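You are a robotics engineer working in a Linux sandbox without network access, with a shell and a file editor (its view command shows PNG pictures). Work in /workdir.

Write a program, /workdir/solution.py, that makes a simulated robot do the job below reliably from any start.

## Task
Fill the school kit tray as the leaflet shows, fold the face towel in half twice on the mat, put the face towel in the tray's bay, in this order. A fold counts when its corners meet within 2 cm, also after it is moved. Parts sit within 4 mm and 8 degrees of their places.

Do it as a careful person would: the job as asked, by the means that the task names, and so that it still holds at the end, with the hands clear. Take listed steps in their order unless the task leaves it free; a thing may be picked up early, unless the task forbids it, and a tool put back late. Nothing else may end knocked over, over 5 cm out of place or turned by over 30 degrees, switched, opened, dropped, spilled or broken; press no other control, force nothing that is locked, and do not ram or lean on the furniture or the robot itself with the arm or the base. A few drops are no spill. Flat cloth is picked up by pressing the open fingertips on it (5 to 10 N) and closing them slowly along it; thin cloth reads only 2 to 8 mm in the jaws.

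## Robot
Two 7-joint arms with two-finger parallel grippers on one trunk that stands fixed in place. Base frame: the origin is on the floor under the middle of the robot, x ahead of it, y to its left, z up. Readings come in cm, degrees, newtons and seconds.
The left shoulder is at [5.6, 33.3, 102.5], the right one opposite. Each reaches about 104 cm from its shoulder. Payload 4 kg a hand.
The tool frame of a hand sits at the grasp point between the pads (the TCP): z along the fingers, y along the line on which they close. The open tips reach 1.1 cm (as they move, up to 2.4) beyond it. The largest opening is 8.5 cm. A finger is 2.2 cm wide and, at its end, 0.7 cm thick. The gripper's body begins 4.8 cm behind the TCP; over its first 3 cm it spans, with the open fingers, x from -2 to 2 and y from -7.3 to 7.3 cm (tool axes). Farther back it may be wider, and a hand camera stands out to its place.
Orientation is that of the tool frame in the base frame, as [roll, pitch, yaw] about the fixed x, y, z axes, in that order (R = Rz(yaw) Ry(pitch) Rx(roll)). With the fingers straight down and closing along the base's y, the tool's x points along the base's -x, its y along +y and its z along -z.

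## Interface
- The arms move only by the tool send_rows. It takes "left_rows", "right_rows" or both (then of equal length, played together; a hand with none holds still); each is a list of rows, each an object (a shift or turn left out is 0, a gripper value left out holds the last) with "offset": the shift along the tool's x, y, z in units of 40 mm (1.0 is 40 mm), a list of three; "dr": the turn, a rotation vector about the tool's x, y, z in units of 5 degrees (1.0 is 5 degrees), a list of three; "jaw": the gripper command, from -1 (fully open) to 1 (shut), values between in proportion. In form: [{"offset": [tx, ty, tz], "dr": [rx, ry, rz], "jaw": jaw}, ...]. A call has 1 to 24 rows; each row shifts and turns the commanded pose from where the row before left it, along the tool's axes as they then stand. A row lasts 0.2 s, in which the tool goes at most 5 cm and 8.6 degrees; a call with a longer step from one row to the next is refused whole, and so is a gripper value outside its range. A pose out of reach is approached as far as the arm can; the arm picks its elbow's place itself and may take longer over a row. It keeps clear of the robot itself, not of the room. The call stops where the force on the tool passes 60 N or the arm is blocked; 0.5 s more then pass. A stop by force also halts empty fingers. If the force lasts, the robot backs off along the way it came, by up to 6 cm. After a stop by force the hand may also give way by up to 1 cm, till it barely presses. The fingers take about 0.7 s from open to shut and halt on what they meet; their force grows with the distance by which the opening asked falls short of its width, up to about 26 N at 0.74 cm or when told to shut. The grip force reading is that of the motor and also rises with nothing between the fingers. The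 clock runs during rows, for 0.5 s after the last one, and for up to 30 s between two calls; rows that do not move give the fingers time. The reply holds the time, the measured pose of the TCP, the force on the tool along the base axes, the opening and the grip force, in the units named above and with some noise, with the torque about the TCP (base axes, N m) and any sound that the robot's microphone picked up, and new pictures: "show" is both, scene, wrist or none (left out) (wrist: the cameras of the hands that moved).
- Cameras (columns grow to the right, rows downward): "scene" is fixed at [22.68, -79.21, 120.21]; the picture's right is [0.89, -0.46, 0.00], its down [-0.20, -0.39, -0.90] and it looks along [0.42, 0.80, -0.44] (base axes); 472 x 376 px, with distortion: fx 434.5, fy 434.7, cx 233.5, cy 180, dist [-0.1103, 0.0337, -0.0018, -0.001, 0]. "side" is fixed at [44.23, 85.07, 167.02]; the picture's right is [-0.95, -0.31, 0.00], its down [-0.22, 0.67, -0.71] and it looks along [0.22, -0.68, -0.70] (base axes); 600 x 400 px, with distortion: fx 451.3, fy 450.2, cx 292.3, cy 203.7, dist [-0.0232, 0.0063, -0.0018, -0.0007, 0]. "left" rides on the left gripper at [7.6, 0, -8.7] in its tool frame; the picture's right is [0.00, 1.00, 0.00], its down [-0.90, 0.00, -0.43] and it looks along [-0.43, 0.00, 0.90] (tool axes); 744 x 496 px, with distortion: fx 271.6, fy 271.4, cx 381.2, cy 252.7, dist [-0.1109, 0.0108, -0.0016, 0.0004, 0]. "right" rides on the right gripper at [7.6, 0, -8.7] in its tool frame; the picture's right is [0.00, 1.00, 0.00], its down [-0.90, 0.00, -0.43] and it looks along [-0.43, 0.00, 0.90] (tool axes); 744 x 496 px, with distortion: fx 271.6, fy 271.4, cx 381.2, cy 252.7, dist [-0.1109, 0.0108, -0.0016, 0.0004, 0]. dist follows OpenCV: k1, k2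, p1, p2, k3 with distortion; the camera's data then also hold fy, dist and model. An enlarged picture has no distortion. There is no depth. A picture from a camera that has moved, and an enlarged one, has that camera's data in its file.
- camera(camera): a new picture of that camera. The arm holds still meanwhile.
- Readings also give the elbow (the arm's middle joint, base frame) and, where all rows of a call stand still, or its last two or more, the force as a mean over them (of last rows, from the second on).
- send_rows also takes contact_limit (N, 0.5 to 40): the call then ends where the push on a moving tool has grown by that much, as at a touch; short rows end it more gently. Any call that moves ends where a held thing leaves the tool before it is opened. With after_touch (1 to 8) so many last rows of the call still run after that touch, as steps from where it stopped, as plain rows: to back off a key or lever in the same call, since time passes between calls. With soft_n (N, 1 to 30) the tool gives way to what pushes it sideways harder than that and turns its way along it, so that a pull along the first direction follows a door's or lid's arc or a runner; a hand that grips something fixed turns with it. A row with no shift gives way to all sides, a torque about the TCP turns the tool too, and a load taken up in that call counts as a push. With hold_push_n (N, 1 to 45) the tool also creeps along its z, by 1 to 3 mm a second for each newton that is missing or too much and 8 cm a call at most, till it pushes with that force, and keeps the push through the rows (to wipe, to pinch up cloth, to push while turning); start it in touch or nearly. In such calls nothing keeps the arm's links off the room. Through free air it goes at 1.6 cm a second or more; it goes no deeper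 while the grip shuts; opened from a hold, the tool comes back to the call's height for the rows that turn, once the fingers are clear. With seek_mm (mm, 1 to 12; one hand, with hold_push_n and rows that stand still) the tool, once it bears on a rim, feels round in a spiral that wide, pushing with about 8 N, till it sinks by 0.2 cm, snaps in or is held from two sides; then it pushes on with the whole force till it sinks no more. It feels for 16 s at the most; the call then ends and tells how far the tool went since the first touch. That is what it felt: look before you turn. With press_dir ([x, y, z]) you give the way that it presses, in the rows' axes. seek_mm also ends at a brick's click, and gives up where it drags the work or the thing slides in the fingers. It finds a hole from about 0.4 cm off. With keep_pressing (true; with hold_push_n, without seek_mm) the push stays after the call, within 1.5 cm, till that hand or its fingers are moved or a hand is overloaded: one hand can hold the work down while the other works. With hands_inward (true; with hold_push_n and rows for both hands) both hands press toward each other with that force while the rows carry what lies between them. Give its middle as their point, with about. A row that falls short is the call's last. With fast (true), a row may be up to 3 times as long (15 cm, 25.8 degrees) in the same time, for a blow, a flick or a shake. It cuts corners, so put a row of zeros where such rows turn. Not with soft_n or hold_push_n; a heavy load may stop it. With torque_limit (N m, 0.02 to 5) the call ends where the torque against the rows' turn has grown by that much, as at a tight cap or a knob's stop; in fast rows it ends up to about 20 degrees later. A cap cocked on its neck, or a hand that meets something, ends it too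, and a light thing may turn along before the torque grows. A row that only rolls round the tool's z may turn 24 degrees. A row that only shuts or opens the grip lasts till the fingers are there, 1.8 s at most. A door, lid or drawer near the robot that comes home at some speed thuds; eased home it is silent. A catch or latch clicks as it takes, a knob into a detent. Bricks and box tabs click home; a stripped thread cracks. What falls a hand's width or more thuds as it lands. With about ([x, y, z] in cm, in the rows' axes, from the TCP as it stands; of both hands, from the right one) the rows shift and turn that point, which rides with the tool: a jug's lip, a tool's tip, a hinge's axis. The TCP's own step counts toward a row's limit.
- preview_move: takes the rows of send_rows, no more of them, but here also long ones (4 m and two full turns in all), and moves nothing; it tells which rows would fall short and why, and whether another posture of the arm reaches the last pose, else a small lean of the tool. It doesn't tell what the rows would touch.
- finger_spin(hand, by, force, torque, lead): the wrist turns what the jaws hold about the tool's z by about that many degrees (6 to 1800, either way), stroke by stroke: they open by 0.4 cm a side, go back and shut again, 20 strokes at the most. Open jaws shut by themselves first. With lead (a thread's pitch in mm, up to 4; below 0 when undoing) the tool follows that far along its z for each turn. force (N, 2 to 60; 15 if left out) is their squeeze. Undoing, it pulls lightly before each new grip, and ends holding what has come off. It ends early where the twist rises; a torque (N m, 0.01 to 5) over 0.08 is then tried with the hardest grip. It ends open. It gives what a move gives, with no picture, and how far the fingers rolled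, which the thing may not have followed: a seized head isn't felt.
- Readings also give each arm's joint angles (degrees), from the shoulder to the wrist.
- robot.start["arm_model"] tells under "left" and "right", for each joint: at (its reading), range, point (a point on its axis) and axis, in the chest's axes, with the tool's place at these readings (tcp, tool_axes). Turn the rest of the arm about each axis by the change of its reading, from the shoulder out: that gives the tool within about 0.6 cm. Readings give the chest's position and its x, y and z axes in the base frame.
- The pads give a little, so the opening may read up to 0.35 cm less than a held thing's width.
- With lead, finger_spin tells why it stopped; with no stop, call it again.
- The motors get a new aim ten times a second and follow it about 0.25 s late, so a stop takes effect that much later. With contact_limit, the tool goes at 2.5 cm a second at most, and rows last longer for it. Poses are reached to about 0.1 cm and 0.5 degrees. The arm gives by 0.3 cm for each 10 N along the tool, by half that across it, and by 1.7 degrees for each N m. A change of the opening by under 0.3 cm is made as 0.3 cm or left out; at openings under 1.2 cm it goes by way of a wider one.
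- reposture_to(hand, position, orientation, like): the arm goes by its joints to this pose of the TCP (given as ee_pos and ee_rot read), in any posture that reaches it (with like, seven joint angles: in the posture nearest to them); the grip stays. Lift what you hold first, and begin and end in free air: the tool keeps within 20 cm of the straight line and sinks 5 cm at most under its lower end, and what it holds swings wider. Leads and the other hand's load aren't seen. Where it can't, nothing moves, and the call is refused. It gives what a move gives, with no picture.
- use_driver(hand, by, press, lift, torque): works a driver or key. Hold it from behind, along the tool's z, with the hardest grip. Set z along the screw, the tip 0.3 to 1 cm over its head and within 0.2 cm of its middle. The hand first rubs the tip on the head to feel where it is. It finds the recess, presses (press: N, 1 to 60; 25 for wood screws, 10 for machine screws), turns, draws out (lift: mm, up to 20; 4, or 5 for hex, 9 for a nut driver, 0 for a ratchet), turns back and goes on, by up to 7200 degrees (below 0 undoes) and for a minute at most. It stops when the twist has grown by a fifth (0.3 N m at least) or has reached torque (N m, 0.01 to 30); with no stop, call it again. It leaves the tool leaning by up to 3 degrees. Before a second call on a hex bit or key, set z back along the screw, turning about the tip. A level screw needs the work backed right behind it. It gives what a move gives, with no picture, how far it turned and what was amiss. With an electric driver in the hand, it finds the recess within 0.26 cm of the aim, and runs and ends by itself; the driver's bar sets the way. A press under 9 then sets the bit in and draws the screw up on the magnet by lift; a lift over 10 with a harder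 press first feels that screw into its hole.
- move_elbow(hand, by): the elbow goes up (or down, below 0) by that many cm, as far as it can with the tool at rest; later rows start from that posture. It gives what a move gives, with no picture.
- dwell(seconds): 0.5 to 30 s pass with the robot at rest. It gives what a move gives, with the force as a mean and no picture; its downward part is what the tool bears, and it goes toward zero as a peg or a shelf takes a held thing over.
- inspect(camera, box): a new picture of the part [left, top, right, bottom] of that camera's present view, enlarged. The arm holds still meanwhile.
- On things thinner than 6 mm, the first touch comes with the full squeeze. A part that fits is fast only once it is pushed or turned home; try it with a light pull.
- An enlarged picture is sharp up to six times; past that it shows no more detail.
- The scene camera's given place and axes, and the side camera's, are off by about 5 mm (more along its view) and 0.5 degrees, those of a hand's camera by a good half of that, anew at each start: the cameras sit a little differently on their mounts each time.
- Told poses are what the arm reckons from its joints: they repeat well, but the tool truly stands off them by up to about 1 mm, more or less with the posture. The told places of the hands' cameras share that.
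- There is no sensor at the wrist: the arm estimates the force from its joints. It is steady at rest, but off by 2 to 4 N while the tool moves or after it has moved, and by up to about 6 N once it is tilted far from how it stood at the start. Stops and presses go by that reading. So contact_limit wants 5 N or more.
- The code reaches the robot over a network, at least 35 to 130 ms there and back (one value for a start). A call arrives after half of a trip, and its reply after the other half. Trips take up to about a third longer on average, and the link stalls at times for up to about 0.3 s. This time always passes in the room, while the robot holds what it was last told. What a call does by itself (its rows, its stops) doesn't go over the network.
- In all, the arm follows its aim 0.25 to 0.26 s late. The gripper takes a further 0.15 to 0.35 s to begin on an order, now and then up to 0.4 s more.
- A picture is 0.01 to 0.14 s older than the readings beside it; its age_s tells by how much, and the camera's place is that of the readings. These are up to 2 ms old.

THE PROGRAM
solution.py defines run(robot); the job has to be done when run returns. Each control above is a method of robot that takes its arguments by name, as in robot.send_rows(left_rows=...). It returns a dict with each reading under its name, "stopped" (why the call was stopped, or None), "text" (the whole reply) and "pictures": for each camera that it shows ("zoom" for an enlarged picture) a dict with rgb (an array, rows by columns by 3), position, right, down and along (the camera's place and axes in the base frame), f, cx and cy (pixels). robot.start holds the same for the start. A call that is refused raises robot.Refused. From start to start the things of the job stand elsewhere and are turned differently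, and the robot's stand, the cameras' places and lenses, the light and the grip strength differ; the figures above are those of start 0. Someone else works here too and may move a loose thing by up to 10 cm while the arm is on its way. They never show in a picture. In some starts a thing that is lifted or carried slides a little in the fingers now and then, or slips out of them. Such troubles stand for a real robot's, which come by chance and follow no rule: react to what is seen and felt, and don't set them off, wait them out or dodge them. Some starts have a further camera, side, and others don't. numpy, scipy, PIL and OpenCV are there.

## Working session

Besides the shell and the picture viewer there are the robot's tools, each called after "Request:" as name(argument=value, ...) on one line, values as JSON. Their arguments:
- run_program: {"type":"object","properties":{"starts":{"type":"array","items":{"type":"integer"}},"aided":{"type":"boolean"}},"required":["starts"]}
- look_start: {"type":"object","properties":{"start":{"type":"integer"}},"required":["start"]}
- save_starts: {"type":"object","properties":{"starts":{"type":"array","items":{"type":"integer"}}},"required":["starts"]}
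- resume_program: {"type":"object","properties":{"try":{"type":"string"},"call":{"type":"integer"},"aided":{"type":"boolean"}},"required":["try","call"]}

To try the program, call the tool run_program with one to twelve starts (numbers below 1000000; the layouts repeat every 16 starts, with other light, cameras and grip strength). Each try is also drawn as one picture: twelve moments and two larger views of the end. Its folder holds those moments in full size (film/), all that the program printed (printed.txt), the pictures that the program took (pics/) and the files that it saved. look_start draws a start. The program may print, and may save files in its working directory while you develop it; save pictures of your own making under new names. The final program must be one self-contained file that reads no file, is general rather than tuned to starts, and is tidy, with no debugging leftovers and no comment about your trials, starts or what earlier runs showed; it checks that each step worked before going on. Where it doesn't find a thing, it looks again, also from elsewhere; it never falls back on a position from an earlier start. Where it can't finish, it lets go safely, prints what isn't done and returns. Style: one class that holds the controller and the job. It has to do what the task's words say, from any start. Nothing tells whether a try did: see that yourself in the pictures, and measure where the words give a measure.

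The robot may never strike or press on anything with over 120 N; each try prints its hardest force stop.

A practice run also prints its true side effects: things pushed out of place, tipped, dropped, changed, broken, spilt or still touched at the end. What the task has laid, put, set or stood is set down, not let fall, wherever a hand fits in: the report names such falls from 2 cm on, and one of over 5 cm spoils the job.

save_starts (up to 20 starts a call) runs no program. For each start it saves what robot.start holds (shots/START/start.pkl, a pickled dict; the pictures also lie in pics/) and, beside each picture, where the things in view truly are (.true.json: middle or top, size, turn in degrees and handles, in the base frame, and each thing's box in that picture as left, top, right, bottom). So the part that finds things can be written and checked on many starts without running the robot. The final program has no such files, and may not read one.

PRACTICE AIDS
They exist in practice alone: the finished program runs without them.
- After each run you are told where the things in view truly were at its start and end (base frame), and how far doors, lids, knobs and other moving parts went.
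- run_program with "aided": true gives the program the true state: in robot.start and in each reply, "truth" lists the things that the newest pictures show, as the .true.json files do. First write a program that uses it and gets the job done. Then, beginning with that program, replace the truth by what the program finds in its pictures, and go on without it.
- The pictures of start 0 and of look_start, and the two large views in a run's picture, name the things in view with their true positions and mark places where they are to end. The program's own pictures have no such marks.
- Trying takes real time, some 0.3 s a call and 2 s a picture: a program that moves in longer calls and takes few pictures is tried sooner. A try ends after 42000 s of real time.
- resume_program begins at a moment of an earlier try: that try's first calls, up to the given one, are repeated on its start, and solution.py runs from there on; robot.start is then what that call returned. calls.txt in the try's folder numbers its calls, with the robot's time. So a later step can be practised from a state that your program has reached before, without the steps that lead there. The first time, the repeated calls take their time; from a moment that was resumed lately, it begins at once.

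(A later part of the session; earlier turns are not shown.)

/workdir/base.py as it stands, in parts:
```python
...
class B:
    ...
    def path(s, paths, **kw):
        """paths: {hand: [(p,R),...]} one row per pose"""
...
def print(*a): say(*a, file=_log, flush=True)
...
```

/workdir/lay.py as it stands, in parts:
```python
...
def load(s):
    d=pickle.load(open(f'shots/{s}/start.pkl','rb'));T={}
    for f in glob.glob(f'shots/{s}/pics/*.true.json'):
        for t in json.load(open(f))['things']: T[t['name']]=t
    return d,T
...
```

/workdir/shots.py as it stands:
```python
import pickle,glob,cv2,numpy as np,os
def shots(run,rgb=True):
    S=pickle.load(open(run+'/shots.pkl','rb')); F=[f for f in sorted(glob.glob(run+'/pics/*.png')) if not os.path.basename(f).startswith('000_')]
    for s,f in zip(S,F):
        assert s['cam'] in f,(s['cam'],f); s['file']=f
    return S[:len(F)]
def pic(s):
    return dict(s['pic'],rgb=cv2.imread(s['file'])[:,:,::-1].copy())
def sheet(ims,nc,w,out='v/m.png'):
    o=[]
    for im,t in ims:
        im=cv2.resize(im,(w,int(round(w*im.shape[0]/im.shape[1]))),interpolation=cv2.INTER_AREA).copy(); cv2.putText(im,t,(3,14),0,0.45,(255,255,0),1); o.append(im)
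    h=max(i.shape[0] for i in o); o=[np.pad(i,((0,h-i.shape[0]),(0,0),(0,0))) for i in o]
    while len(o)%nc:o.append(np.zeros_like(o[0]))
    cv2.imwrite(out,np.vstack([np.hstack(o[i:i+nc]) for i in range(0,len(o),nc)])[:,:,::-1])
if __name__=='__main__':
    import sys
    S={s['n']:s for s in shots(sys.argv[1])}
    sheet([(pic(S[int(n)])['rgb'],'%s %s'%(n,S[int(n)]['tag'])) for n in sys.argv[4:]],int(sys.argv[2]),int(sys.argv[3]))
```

```bash
cd /workdir; cat core.py; echo ------; cat e1.py; echo ------; cat lay.py geo.py mont.py tplan.py
```

```text
import numpy as np, cv2, pickle, time, builtins
from scipy.spatial.transform import Rotation as Rot
np.set_printoptions(suppress=True, precision=2, linewidth=200)
_log = open('log.txt', 'w')
def log(*a): builtins.print(*a, file=_log, flush=True)
UP = np.array([0., 0, 1]); TABLE = 73.0; WRIST = 30.95
HANDS = ('left', 'right')
def turn(axis, deg): return Rot.from_rotvec(np.radians(deg) * np.asarray(axis, float)).as_matrix()
def rz(deg): return turn(UP, deg)
def heading(v): return np.degrees(np.arctan2(v[1], v[0]))
def flat(v):
    v = np.array([v[0], v[1], 0.]); return v / np.linalg.norm(v)
def at(p, z): return np.array([p[0], p[1], z])
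def wrap(a, period=360.): return (a + period / 2) % period - period / 2
def tool(az, lean=0.): return rz(az) @ turn([0, 1, 0], -lean) @ np.diag([1., -1, -1])
def jaw(w): return float(np.clip(1 - w / 4.25, -1, 1))
def tip(w): return 2.4 - 5.715 * (1 - np.sqrt(1 - ((w / 2 - .52) / 5.715) ** 2))
def tcp_for(contact, R, w):
    return contact - R[:, 2] * (tip(w) - .5) + R[:, 0] * .6 * np.clip(R[2, 0] * 4, -1, 1) + .5 * UP
def polyline(pts, step):
    pts = np.array(pts, float); d = np.r_[0, np.cumsum(np.linalg.norm(np.diff(pts[:, :3], axis=0), axis=1))]
    ss = np.linspace(0, d[-1], int(d[-1] / step) + 2)[1:]
    return np.stack([np.interp(ss, d, c) for c in pts.T], 1)
class Core:
    def __init__(self, robot):
        self.robot = robot; self.state = dict(robot.start); self.ncall = 0
        self.shoulder = {'left': np.array([6, 33, 102.5]), 'right': np.array([6, -33, 102.5])}
    def call(self, control, **args):
        reply = getattr(self.robot, control)(**args); self.ncall += 1
        self.state.update(reply); return reply
    def pose(self, h):
        return np.array(self.state[h + '_ee_pos'], float), Rot.from_euler('xyz', self.state[h + '_ee_rot'], degrees=True).as_matrix()
    def width(self, h): return self.state[h + '_grip_width']
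    def roll(self, h, p, R):
        d = flat(p - WRIST * R[:, 2] - self.shoulder[h]) @ R
        return np.degrees(np.arctan2(-d[1], d[0]))
    def between(self, h, a, b):
        (p0, R0), (p1, R1) = a, b
        n = np.cross(R0[:, 2], R1[:, 2]); swing = np.degrees(np.arctan2(np.linalg.norm(n), R0[:, 2] @ R1[:, 2])); n = n / max(np.linalg.norm(n), 1e-12)
        twist = heading((turn(n, swing) @ R0).T @ R1[:, 0]); want = self.roll(h, p1, R1) - self.roll(h, p0, R0)
        twist = want + wrap(twist - want)
        return (lambda t: (p0 + t * (p1 - p0), turn(n, swing * t) @ R0 @ rz(twist * t))), np.linalg.norm(p1 - p0), np.hypot(swing, twist)
    def follow(self, paths, step=4.5, width=None, tag='', **opt):
        last = {h: self.pose(h) for h in paths}; rows = {h: [] for h in paths}
        for goals in zip(*paths.values()):
            legs = {h: self.between(h, last[h], g) for h, g in zip(paths, goals)}
            n = int(max(max(1, np.ceil(d / step), np.ceil(a / 8)) for _, d, a in legs.values()))
            for h, (leg, _, _) in legs.items():
                for i in range(1, n + 1):
                    (p0, R0), (p, R) = last[h], leg(i / n)
                    rows[h].append({'offset': ((p - p0) @ R0 / 4).tolist(), 'dr': (Rot.from_matrix(R0.T @ R).as_rotvec(degrees=True) / 5).tolist()})
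                    last[h] = p, R
        if width is not None:
            for r in rows.values(): r[0]['jaw'] = jaw(width)
        for i in range(0, len(next(iter(rows.values()))), 24):
            r = self.call('send_rows', **{h + '_rows': v[i:i + 24] for h, v in rows.items()}, **opt)
            if r['stopped'] or 'out of reach' in r['text']: break
        for h in paths: self.rep(h, *last[h], tag)
    def rep(self, h, p=None, R=None, tag=''):
        s = self.state; p1, R1 = self.pose(h)
        e = '' if p is None else f'err {p1 - p} {Rot.from_matrix(R1 @ R.T).as_rotvec(degrees=True)}'
        extra = [l for l in s['text'].split('\n') if not l.startswith(('left_', 'right_', 'time', 'chest')) and 'joints allow' not in l]
        log(self.ncall, tag, h, p1, e, 'F', s[h + '_contact_force'], 'w', s[h + '_grip_width'], 'q', np.round(s[h + '_joint angles']).astype(int).tolist(), 't', s['time'], s['stopped'] or '', *extra)
    def move(self, goals, **k): self.follow({h: [(np.array(p, float), R)] for h, (p, R) in goals.items()}, **k)
    def unwind(self):
        rows = {}
        for h in HANDS:
            m = self.robot.start['arm_model'][h]; j7 = self.state[h + '_joint angles'][6] * np.sign(np.dot(m['axis'][6], m['tool_axes'][2]))
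            rows[h + '_rows'] = [{'dr': [0, 0, -j7 / 8 / 5]}] * 8
        self.call('send_rows', **rows)
        for h in HANDS: self.rep(h, tag='unwind'); self.elbow_up(h)
    def elbow_up(self, h):
        p, R = self.pose(h); S = self.shoulder[h]; a = p - WRIST * R[:, 2] - S; a /= np.linalg.norm(a)
        e = np.array(self.state[h + '_elbow']) - S; c = (e @ a) * a
        gain = c[2] + np.linalg.norm(e - c) * np.hypot(a[0], a[1]) - e[2]
        if gain > 3:
            try: self.call('move_elbow', hand=h, by=float(gain - .3))
            except self.robot.Refused as x: log('refused', x)
            self.rep(h, tag='elbow %.1f' % gain)
    def truth(self, name): return next((t for t in self.state.get('truth', []) if t['name'] == name), None)
    def zoom(self, cam, P, half=70, name=None):
        p = self.robot.start['pictures'][cam]
        if cam in HANDS:
            t, R = self.pose(cam); d = (np.array(P) - t) @ R - [7.6, 0, -8.7]; c = np.array([[0, 1, 0], [-.9, 0, -.43], [-.43, 0, .9]]) @ d
        else:
            d = np.array(P) - p['position']; c = np.array([d @ p['right'], d @ p['down'], d @ p['along']])
        n = c[:2] / c[2]; r2 = n @ n; n = n * (1 + p['dist'][0] * r2 + p['dist'][1] * r2 * r2)
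        H, W = p['rgb'].shape[:2]; hv = half * H / W
        u = np.clip(p['cx'] + p['f'] * n[0], half, W - half); v = np.clip(p['cy'] + p['f'] * n[1], hv, H - hv)
        r = self.call('inspect', camera=cam, box=[int(u - half), int(v - hv), int(u + half), int(v + hv)])
        return r['pictures']['zoom']
    def towel(self, tag=''):
        t = self.truth('face towel'); log(self.ncall, tag, 'towel', t['own_corners'], t['top_z'], t['lies_open']); return np.array(t['own_corners'])
    def pinch(self, goals, w, F=7, n=4, top=.6):
        self.move({h: (tcp_for(at(c, TABLE + top + 3), R, w), R) for h, (c, R) in goals.items()}, width=w)
        self.move({h: (tcp_for(at(c, TABLE + top), R, w), R) for h, (c, R) in goals.items()})
        rows = [{}] * 3 + [{'jaw': jaw(x)} for x in np.linspace(w, 0, n + 1)[1:]]
        R = next(iter(goals.values()))[1]
        self.call('send_rows', **{h + '_rows': rows for h in goals}, hold_push_n=F, press_dir=(-R[2]).tolist())
        for h in goals: self.rep(h, tag='pinch')
    def carry(self, pts, grips, step=1.8, tag=''):
        P = polyline(pts, step)
        self.follow({h: [(tcp_for(p + o, R, 0), R) for p in P] for h, (o, R) in grips.items()}, tag=tag)
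    def release(self, hs, w=3, up=4, wipe=None):
        self.call('send_rows', **{h + '_rows': [{'jaw': jaw(w)}] for h in hs})
        if wipe is not None: self.move({h: (self.pose(h)[0] + wipe, self.pose(h)[1]) for h in hs}, step=1.2)
        self.move({h: (self.pose(h)[0] + up * UP, self.pose(h)[1]) for h in hs}, step=1.4)
def variant(robot):
    return {23.54: 0, 43.54: 1, 25.8: 2, 10.72: 3, 22.21: 4, 11.4: 5, 24.43: 6, -13.49: 7, 20.09: 8, 37.03: 9, 13.79: 10, 42.46: 11}[float(robot.start['pictures']['scene']['position'][0])]
------
Z = lambda k: UP * (TABLE + k)
X, Y = np.array([1., 0, 0]), np.array([0, 1., 0])
def fold1(b, mat, under, shift, wipe, iv=1.2, iu=1.6, w=4.5, slack=.1):
    C = b.towel('start')
    ev = flat(C[0] - C[1]); L = 30.2; eu = np.cross(ev, UP); az = heading(eu)
    sg = {'left': 1, 'right': -1}
    c0 = {'left': C[0] + iu * eu - iv * ev, 'right': C[1] + iu * eu + iv * ev}
    b.pinch({h: (c0[h], tool(az - 90 * sg[h], 10)) for h in sg}, w)
    grips = {h: (np.array([0, sg[h] * (L / 2 - iv + slack), 0]), tool(-90 * sg[h], 10)) for h in sg}
    x0, y0, _ = (c0['left'] + c0['right']) / 2; y = mat[1]
    if under:
        b.carry([[x0, y0, 73.2], [x0 + 2, y0, 80], [58, y, 97], [55, y, 103.5], [58, y, 101.5], [72, y, 86], [67, y, 82]], grips, 2.2)
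        b.call('camera', camera='right')
        C = b.towel('half'); x1 = (C[2, 0] + C[3, 0]) / 2 + iu + 1.2; y1 = (C[2, 1] + C[3, 1]) / 2 + shift
        b.carry([[67, y, 82], [x1 + 3, y1, 78.5], [x1 + 1, y1, 76], [x1, y1, 74.5]], grips, 1.4)
        b.release(sg, wipe=-5 * X if wipe else None)
    else:
        b.carry([[x0, y0, 73.2], [x0 - 1, y0, 78], [51, y, 86], [56, y, 86], [60, y, 83]], grips)
        b.call('camera', camera='right')
        C = b.towel('half'); x1 = (C[2, 0] + C[3, 0]) / 2 - 4.2; y1 = (C[2, 1] + C[3, 1]) / 2 + shift
        b.carry([[60, y, 83], [x1 - 4, y1, 79.5], [x1 - 1.5, y1, 77], [x1, y1, 74.5]], grips, 1.4)
        b.release(sg, wipe=5 * X if wipe else None)
    b.move({h: ([60, y + sg[h] * 16, 88], tool(-45 * sg[h], 15)) for h in sg})
    b.call('camera', camera='left')
    C = b.towel('f1'); print('U' if under else 'O', 'wipe', wipe, 'f1', (C[0] - C[3]).round(1), (C[1] - C[2]).round(1), end=' ')
    return C
def run(robot):
    b = Core(robot); t0 = time.time(); var = variant(robot); mat = np.array(b.truth('mat')['top'])
    b.unwind()
    T = var % 4; k = var // 4; s = 1 if T < 2 else -1
    C = fold1(b, mat, 0, 1.3 * s, 0)
    A = at((C[0] + C[3]) / 2, 0); B = at((C[1] + C[2]) / 2, 0); w = 4.5; pos = 5.5
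    ev = flat(A - B); eu = np.cross(ev, UP); az = heading(eu); ins = w / 2 - .65; d = s * ev; D = s * Y
    h = 'left'; c = (B if s > 0 else A) + ins * d - pos * eu
    b.move({'right': ([52, -35, 95], tool(0, 10)), 'left': ([60, mat[1] + 12, 92], tool(0, 20))})
    b.move({'left': (c + Z(10), tool(az, 20))})
    b.pinch({h: (c, tool(az, 20))}, w, top=1.1); g = {h: (0, tool(az, 20))}
    b.carry([c + Z(.5), c + .5 * d + Z(5), c + 6 * d + Z(10.5), c + 12 * d + Z(12), c + 15 * d + Z(10)], g)
    b.call('camera', camera=h)
    C = b.towel('half'); e = at((C[0] + C[3]) / 2 if s > 0 else (C[1] + C[2]) / 2, 0) - (2 * ins + .3) * d - pos * eu
    b.carry([c + 15 * d + Z(10), e - 3.5 * d + Z(7), e - 1.2 * d + Z(4.5), e + Z(2.5)], g, 1.4)
    b.release([h], 3.5)
    b.move({'left': (at(e, 96), tool(0, 20))})
    b.move({'left': ([50, 45, 98], tool(0, 10)), 'right': (at(e - 8 * d - 3 * X, 88), tool(az, 25))})
    b.call('camera', camera='right')
    C = b.towel('f2'); K = at(C.mean(0), 0)
    bay = at(b.truth("tray's bay")['top'], 0); h = 'right'
    if T < 2:
        w = 8.4; off = [.8, 1.8, 0.0][k]; c = K - 7.2 * eu - (14.6 - w / 2 + off) * ev; R = tool(az, 20); R1 = tool(0, 20); hi = [5.5, 9][T]
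        b.pinch({h: (c, R)}, w, top=2.2, F=10, n=4); g = {h: (0, R1)}
        b.call('camera', camera='right'); b.towel('pinched')
        o = bay - off * Y
        b.carry([c + Z(1), c - 1.5 * Y + Z(hi), o + 14 * Y + Z(hi), o + 6 * Y + Z(hi), o + 2.5 * Y + Z(4), o + Y + Z(2), o - .5 * Y + Z(1.6)], g, 1.6)
        b.call('camera', camera='right'); b.towel('laid')
        p, R = b.pose(h); b.move({h: (p - 2.5 * Y + .6 * UP, R)}, width=7, step=.6)
    else:
        w = [6.5, 8.4, 7.5][k]
        if T == 2: c = K - 1.8 * eu + (w / 2 - 1) * ev; R = tool(az, 25); R1 = tool(20, 20)
        else: c = K - (w / 2 - .5) * flat(eu - ev); R = tool(az + 45, 20); R1 = tool(45, 20)
        b.pinch({h: (c, R)}, w, top=2.2, F=10, n=4); g = {h: (0, R1)}
        b.call('camera', camera='right'); b.towel('pinched')
        q = flat(X - Y); o = bay + (10.3 - (w - 1)) * q
        b.carry([c + Z(1), c + Z(6), c - 6 * q + Z(16), c - 8 * q + Z(20)], g, 2)
        b.call('camera', camera='scene'); b.towel('lifted')
        b.carry([c - 8 * q + Z(20), o - 15 * q + Z(20)], g, 3)
        b.carry([o - 15 * q + Z(20), o - 13 * q + Z(15), o - 3 * q + Z(4), o - q + Z(2), o + Z(1.6)], g, 1.6)
        b.call('camera', camera='right'); b.towel('laid')
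        p, R = b.pose(h); b.move({h: (p + 1.5 * q + .6 * UP, R)}, width=5, step=.4)
    b.move({h: (b.pose(h)[0] + 6 * UP, R1)}, step=1.5)
    b.move({'right': ([60, bay[1], 92], tool(0, 20))})
    b.call('camera', camera='right')
    C = b.towel('end'); print('T', T, k, round(time.time() - t0))
------
import json,glob,pickle,numpy as np
def load(s):
    d=pickle.load(open(f'shots/{s}/start.pkl','rb'));T={}
    for f in glob.glob(f'shots/{s}/pics/*.true.json'):
        for t in json.load(open(f))['things']: T[t['name']]=t
    return d,T
NAMES=['yellow squared notebook','eraser','highlighter','crayon box','pencil tube','glue stick']
if __name__=='__main__':
  for s in range(16):
    d,T=load(s)
    b=T.get("tray's bay"); m=T.get('mat')
    print(s,'mat',m and m['top'][:2],'bay',b and (b['top'][:2],b['yaw']),' '.join('%s(%.0f,%.0f,%d)'%(n[:2],*T[n]['centre'][:2],T[n]['yaw']) if n in T else n[:2]+'?' for n in NAMES), 'L',np.round(d['left_ee_pos']).astype(int),'R',np.round(d['right_ee_pos']).astype(int), d['chest position'])
import numpy as np, cv2, pickle
def ray(p,uv):
    uv=np.atleast_2d(np.array(uv,float))
    K=np.array([[p['f'],0,p['cx']],[0,p.get('fy',p['f']),p['cy']],[0,0,1]])
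    n=cv2.undistortPoints(uv[:,None],K,np.array(p.get('dist',np.zeros(5)),float))[:,0]
    return n[:,:1]*p['right']+n[:,1:]*p['down']+p['along']
def onz(p,uv,z):
    d=ray(p,uv); return p['position']+d*((z-p['position'][2])/d[:,2:])
def proj(p,P):
    d=np.atleast_2d(P)-p['position']
    c=np.stack([d@p['right'],d@p['down'],d@p['along']],1)
    K=np.array([[p['f'],0,p['cx']],[0,p.get('fy',p['f']),p['cy']],[0,0,1]])
    return cv2.projectPoints(c,np.zeros(3),np.zeros(3),K,np.array(p.get('dist',np.zeros(5)),float))[0][:,0]
def ortho(p,x0,x1,y0,y1,z,res):
    xs=np.arange(x1,x0,-res);ys=np.arange(y1,y0,-res)
    X,Y=np.meshgrid(xs,ys,indexing='ij')
    uv=proj(p,np.stack([X.ravel(),Y.ravel(),np.full(X.size,z)],1)).reshape(X.shape+(2,)).astype(np.float32)
    return cv2.remap(p['rgb'],uv[...,0],uv[...,1],cv2.INTER_LINEAR)
import sys,cv2,numpy as np
# mont.py out ncols width [rot] files...
out=sys.argv[1];nc=int(sys.argv[2]);w=int(sys.argv[3]);fs=sys.argv[4:]
rot=False
if fs[0]=='rot': rot=True; fs=fs[1:]
ims=[]
for f in fs:
    im=cv2.imread(f)
    if rot: im=im[::-1,::-1].copy()
    im=cv2.resize(im,(w,int(round(w*im.shape[0]/im.shape[1]))),interpolation=cv2.INTER_AREA)
    cv2.putText(im,'/'.join(f.split('/')[1::2])[:-4],(3,14),0,0.45,(0,255,255),1)
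    ims.append(im)
h=max(i.shape[0] for i in ims)
ims=[np.pad(i,((0,h-i.shape[0]),(0,0),(0,0))) for i in ims]
while len(ims)%nc: ims.append(np.zeros_like(ims[0]))
cv2.imwrite(out,np.vstack([np.hstack(ims[i:i+nc]) for i in range(0,len(ims),nc)]))
import sys,time
exec(open('src/a_head.py').read()+'class Job:\n'+open('src/d_plan.py').read())
from lay import load,NAMES
np.set_printoptions(precision=1,suppress=True)
pull=float(sys.argv[1])
for s in map(int,sys.argv[2:]):
    d,T=load(s); j=Job(); b=T["tray's bay"]; j.bench=place(*b['top'][:2],TABLE,b['yaw']+90)@place(5)
    j.tray=j.bench@place(-pull)
    places={p:place(*T[n]['centre'][:2],T[n]['foot_top_z'][0],T[n]['yaw']+90) for p,n in zip(LEAFLET_ORDER,NAMES)}
    j.stand=places[NOTEBOOK].shifted(-.3*UP); out=[];t0=time.time()
    for p in LEAFLET_ORDER:
        c,legs=j.plan(p,j.tray,places)
        out.append('%s %.0f '%(p.name[:2],c)+'+'.join('%s%d/%d%s'%(l.hand[0].upper(),l.grip.lean,heading((l.target@l.grip.tool).R[:,1])+90,('s%g'%l.grip.skew if l.grip.skew else '')+('_' if l.grip.cost-(l.grip.lean/40)**2-l.grip.width/3>1 and p is not NOTEBOOK else '')) for l in legs or [] if l)+('T' if legs and len(legs)>1 and legs[0].target.p[2]==TABLE else ''))
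        places[p]=j.seat(p)
    print(s,' | '.join(out),'%.0fs'%(time.time()-t0),flush=True)
```

```bash
cd /workdir; python - <<'E'
from shots import *
for s in shots('runs/014_start0'): print(s['n'],s['cam'],s['of'],s['box'],s['tag'],s['file'].split('/')[-1])
E
cat shots/0/*.true.json | head -c 5000; ls shots/0 runs/014_start0
```

```text
3 left left None first 004_left.png
4 right right None first 005_right.png
6 left left None survey 007_left.png
8 left left None survey 009_left.png
11 right right None tray  013_right.png
18 right right None tray  022_right.png
21 left left None part notebook 026_left.png
22 zoom left [222, 160, 542, 373] part notebook 027_zoom.png
28 left left None held notebook 035_left.png
29 zoom left [189, 123, 572, 378] held notebook 036_zoom.png
39 right right None held notebook 049_right.png
40 zoom right [158, 134, 603, 431] held notebook 050_zoom.png
41 zoom right [266, 68, 588, 283] tray notebook 051_zoom.png
50 right right None after notebook 062_right.png
53 left left None part eraser 066_left.png
54 zoom left [319, 247, 443, 330] part eraser 067_zoom.png
60 left left None held eraser 075_left.png
61 zoom left [312, 260, 449, 351] held eraser 076_zoom.png
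68 right right None part eraser 084_right.png
69 zoom right [269, 142, 493, 291] part eraser 085_zoom.png
75 right right None held eraser 093_right.png
76 zoom right [255, 182, 506, 349] held eraser 094_zoom.png
77 zoom right [182, 117, 454, 298] tray eraser 095_zoom.png
86 right right None after eraser 105_right.png
88 right right None part highlighter 108_right.png
89 zoom right [319, 249, 445, 334] part highlighter 109_zoom.png
96 right right None held highlighter 117_right.png
97 zoom right [307, 258, 455, 357] held highlighter 118_zoom.png
98 zoom right [93, 116, 503, 390] tray highlighter 119_zoom.png
107 right right None after highlighter 129_right.png
110 left left None part crayon box 133_left.png
111 zoom left [263, 221, 500, 379] part crayon box 134_zoom.png
118 left left None held crayon box 142_left.png
119 zoom left [228, 215, 533, 418] held crayon box 143_zoom.png
126 right right None part crayon box 151_right.png
127 zoom right [298, 233, 462, 342] part crayon box 152_zoom.png
136 right right None held crayon box 162_right.png
137 zoom right [272, 240, 490, 386] held crayon box 163_zoom.png
140 right right None after crayon box 166_right.png
142 right right None part pencil tube 169_right.png
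143 zoom right [293, 231, 470, 349] part pencil tube 170_zoom.png
149 right right None held pencil tube 176_right.png
150 zoom right [271, 235, 490, 381] held pencil tube 177_zoom.png
151 zoom right [228, 160, 492, 336] tray pencil tube 178_zoom.png
160 right right None after pencil tube 188_right.png
162 right right None part glue stick 191_right.png
163 zoom right [315, 273, 445, 359] part glue stick 192_zoom.png
170 right right None held glue stick 199_right.png
171 zoom right [314, 264, 447, 353] held glue stick 200_zoom.png
172 zoom right [171, 116, 570, 382] tray glue stick 201_zoom.png
181 right right None after glue stick 211_right.png
183 right right None tray  213_right.png
190 right right None tray  221_right.png
runs/014_start0:
calls.txt
film
film.png
log.txt
pics
printed.txt
shots.pkl
solution.py

shots/0:
pics
start.pklcat: 'shots/0/*.true.json': No such file or directory
```

```bash
cd /workdir; python shots.py runs/014_start0 2 744 3 4 6 8; python - <<'E'
import json
d=json.load(open('/workdir/shots/0/pics/000_side.true.json')) if __import__('os').path.exists('/workdir/shots/0/pics/000_side.true.json') else None
import glob
print(glob.glob('/workdir/shots/0/pics/*'))
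from lay import load
d,T=load(0)
for k,v in T.items(): print(k,v)
E
```

```text
['/workdir/shots/0/pics/000_scene.png', '/workdir/shots/0/pics/000_left.json', '/workdir/shots/0/pics/000_left.png', '/workdir/shots/0/pics/000_side.true.json', '/workdir/shots/0/pics/000_scene.json', '/workdir/shots/0/pics/000_scene.true.json', '/workdir/shots/0/pics/000_right.true.json', '/workdir/shots/0/pics/000_right.png', '/workdir/shots/0/pics/000_left.true.json', '/workdir/shots/0/pics/000_side.json', '/workdir/shots/0/pics/000_right.json', '/workdir/shots/0/pics/000_side.png']
crayon box {'name': 'crayon box', 'centre': [63.2, 43.5, 77.7], 'size': [6.1, 2.3, 9.5], 'yaw': 84.0, 'tilt': 0, 'foot_top_z': [73.0, 82.5], 'box': [200, 321, 241, 363]}
yellow squared notebook {'name': 'yellow squared notebook', 'centre': [75.3, 21.7, 80.6], 'size': [9.4, 14.6, 0.7], 'yaw': -58.0, 'tilt': 90, 'foot_top_z': [73.3, 87.9]}
eraser {'name': 'eraser', 'centre': [67.9, 23.2, 75.8], 'size': [2.2, 1.3, 5.6], 'yaw': -79.0, 'tilt': 0, 'foot_top_z': [73.0, 78.6], 'box': [133, 337, 167, 368]}
pencil tube {'name': 'pencil tube', 'centre': [59.0, 19.3, 78.0], 'size': [3.6, 3.6, 10.0], 'yaw': -161.0, 'tilt': 0, 'foot_top_z': [73.0, 83.0], 'box': [72, 295, 137, 354]}
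glue stick {'name': 'glue stick', 'centre': [66.3, 35.3, 77.2], 'size': [2.0, 2.0, 8.5], 'yaw': -83.0, 'tilt': 0, 'foot_top_z': [73.0, 81.5], 'box': [179, 335, 216, 371]}
highlighter {'name': 'highlighter', 'centre': [61.1, 25.2, 77.5], 'size': [1.6, 1.6, 9.0], 'yaw': -78.0, 'tilt': 0, 'foot_top_z': [73.0, 82.0], 'box': [113, 309, 161, 356]}
face towel {'name': 'face towel', 'centre': [72.7, -2.7, 73.3], 'corners': [[85.9, 13.8, 73.6], [55.6, 11.4, 73.3], [58.6, -18.7, 73.4], [88.8, -16.3, 73.3]], 'top_z': 73.6, 'own_corners': [[55.6, 11.4, 73.3], [58.6, -18.7, 73.4], [88.8, -16.3, 73.3], [85.9, 13.8, 73.6]], 'lies_open': 1.0, 'box': [-3, 283, 142, 401]}
mat {'name': 'mat', 'top': [71.6, 0.5, 73.0], 'size': [36.0, 34.0], 'yaw': -90.0}
tray's bay {'name': "tray's bay", 'top': [65.6, -31.0, 73.4], 'size': [19.2, 19.2], 'yaw': -90.0}
tall riser {'name': 'tall riser', 'centre': [18.0, 85.5, 79.0], 'size': [10.1, 3.0, 6.0], 'yaw': 0.0, 'tilt': 0, 'foot_top_z': [76.0, 82.0], 'box': [511, -44, 613, 75]}
purple notebook pack {'name': 'purple notebook pack', 'centre': [17.5, 93.5, 83.9], 'size': [10.0, 3.0, 14.7], 'yaw': 0.0, 'tilt': 0, 'foot_top_z': [76.6, 91.3], 'box': [585, -32, 772, 93]}
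blue notebook pack {'name': 'blue notebook pack', 'centre': [17.5, 99.5, 83.9], 'size': [10.0, 3.0, 14.7], 'yaw': 0.0, 'tilt': 0, 'foot_top_z': [76.6, 91.3], 'box': [635, 8, 771, 93]}
```

View /workdir/v/m.png

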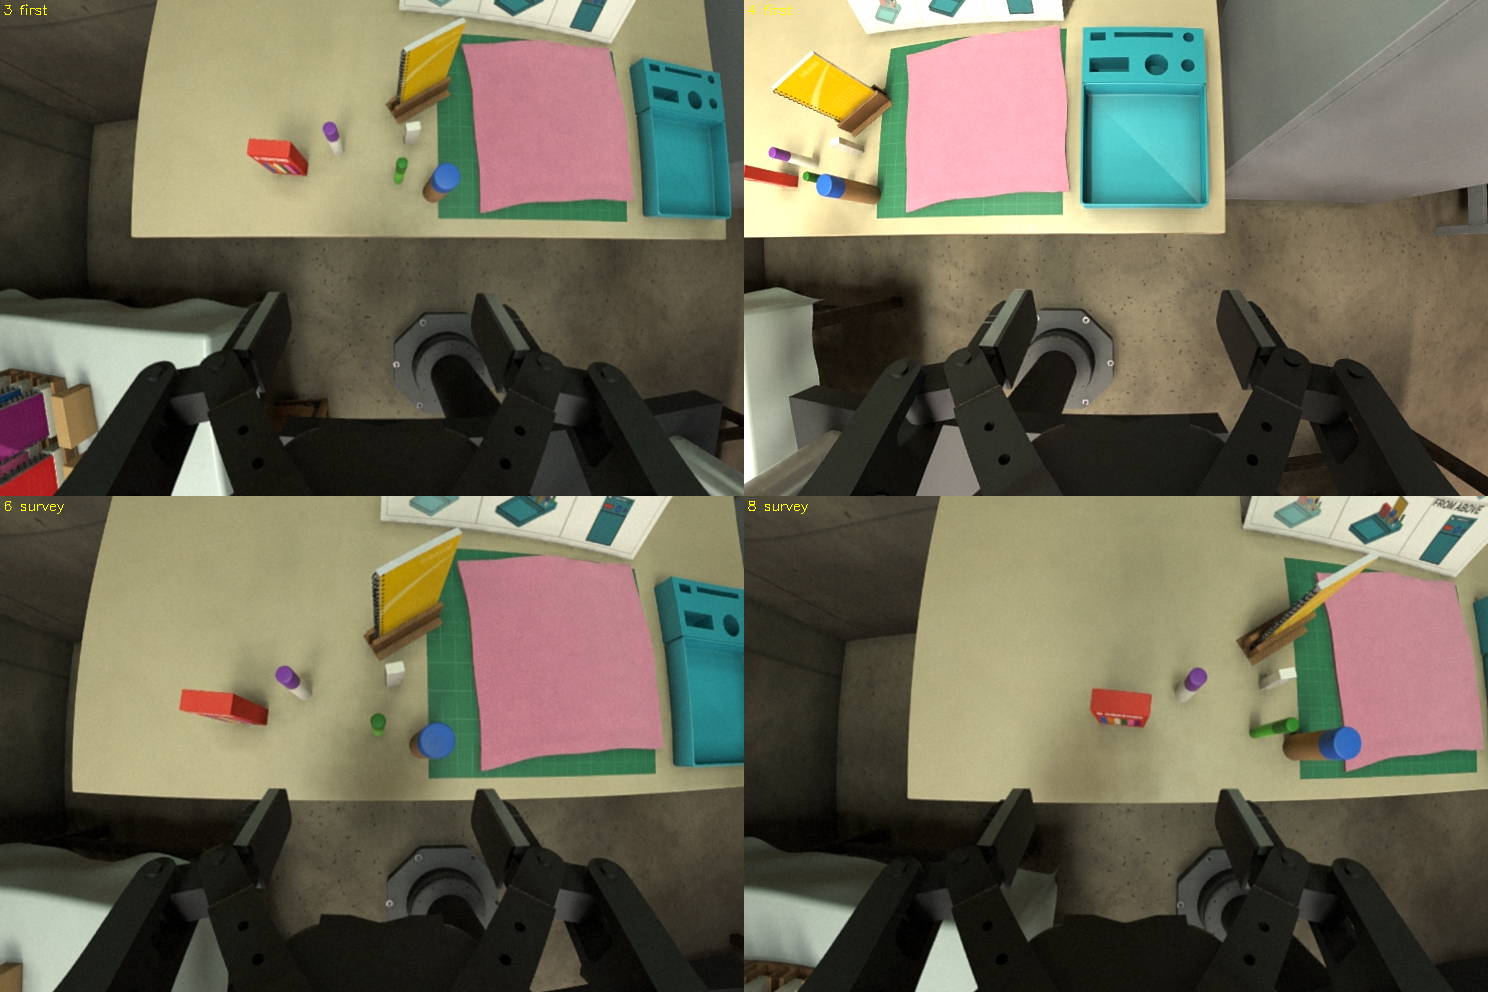

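```bash
cd /workdir; python shots.py runs/014_start0 3 600 21 22 28 29 39 40 41 53 54 60 61 68; cp v/m.png v/m1.png; python shots.py runs/014_start0 3 600 69 75 76 77 88 89 96 97 98 110 111 119; cp v/m.png v/m2.png
```

```text
(no output)
```

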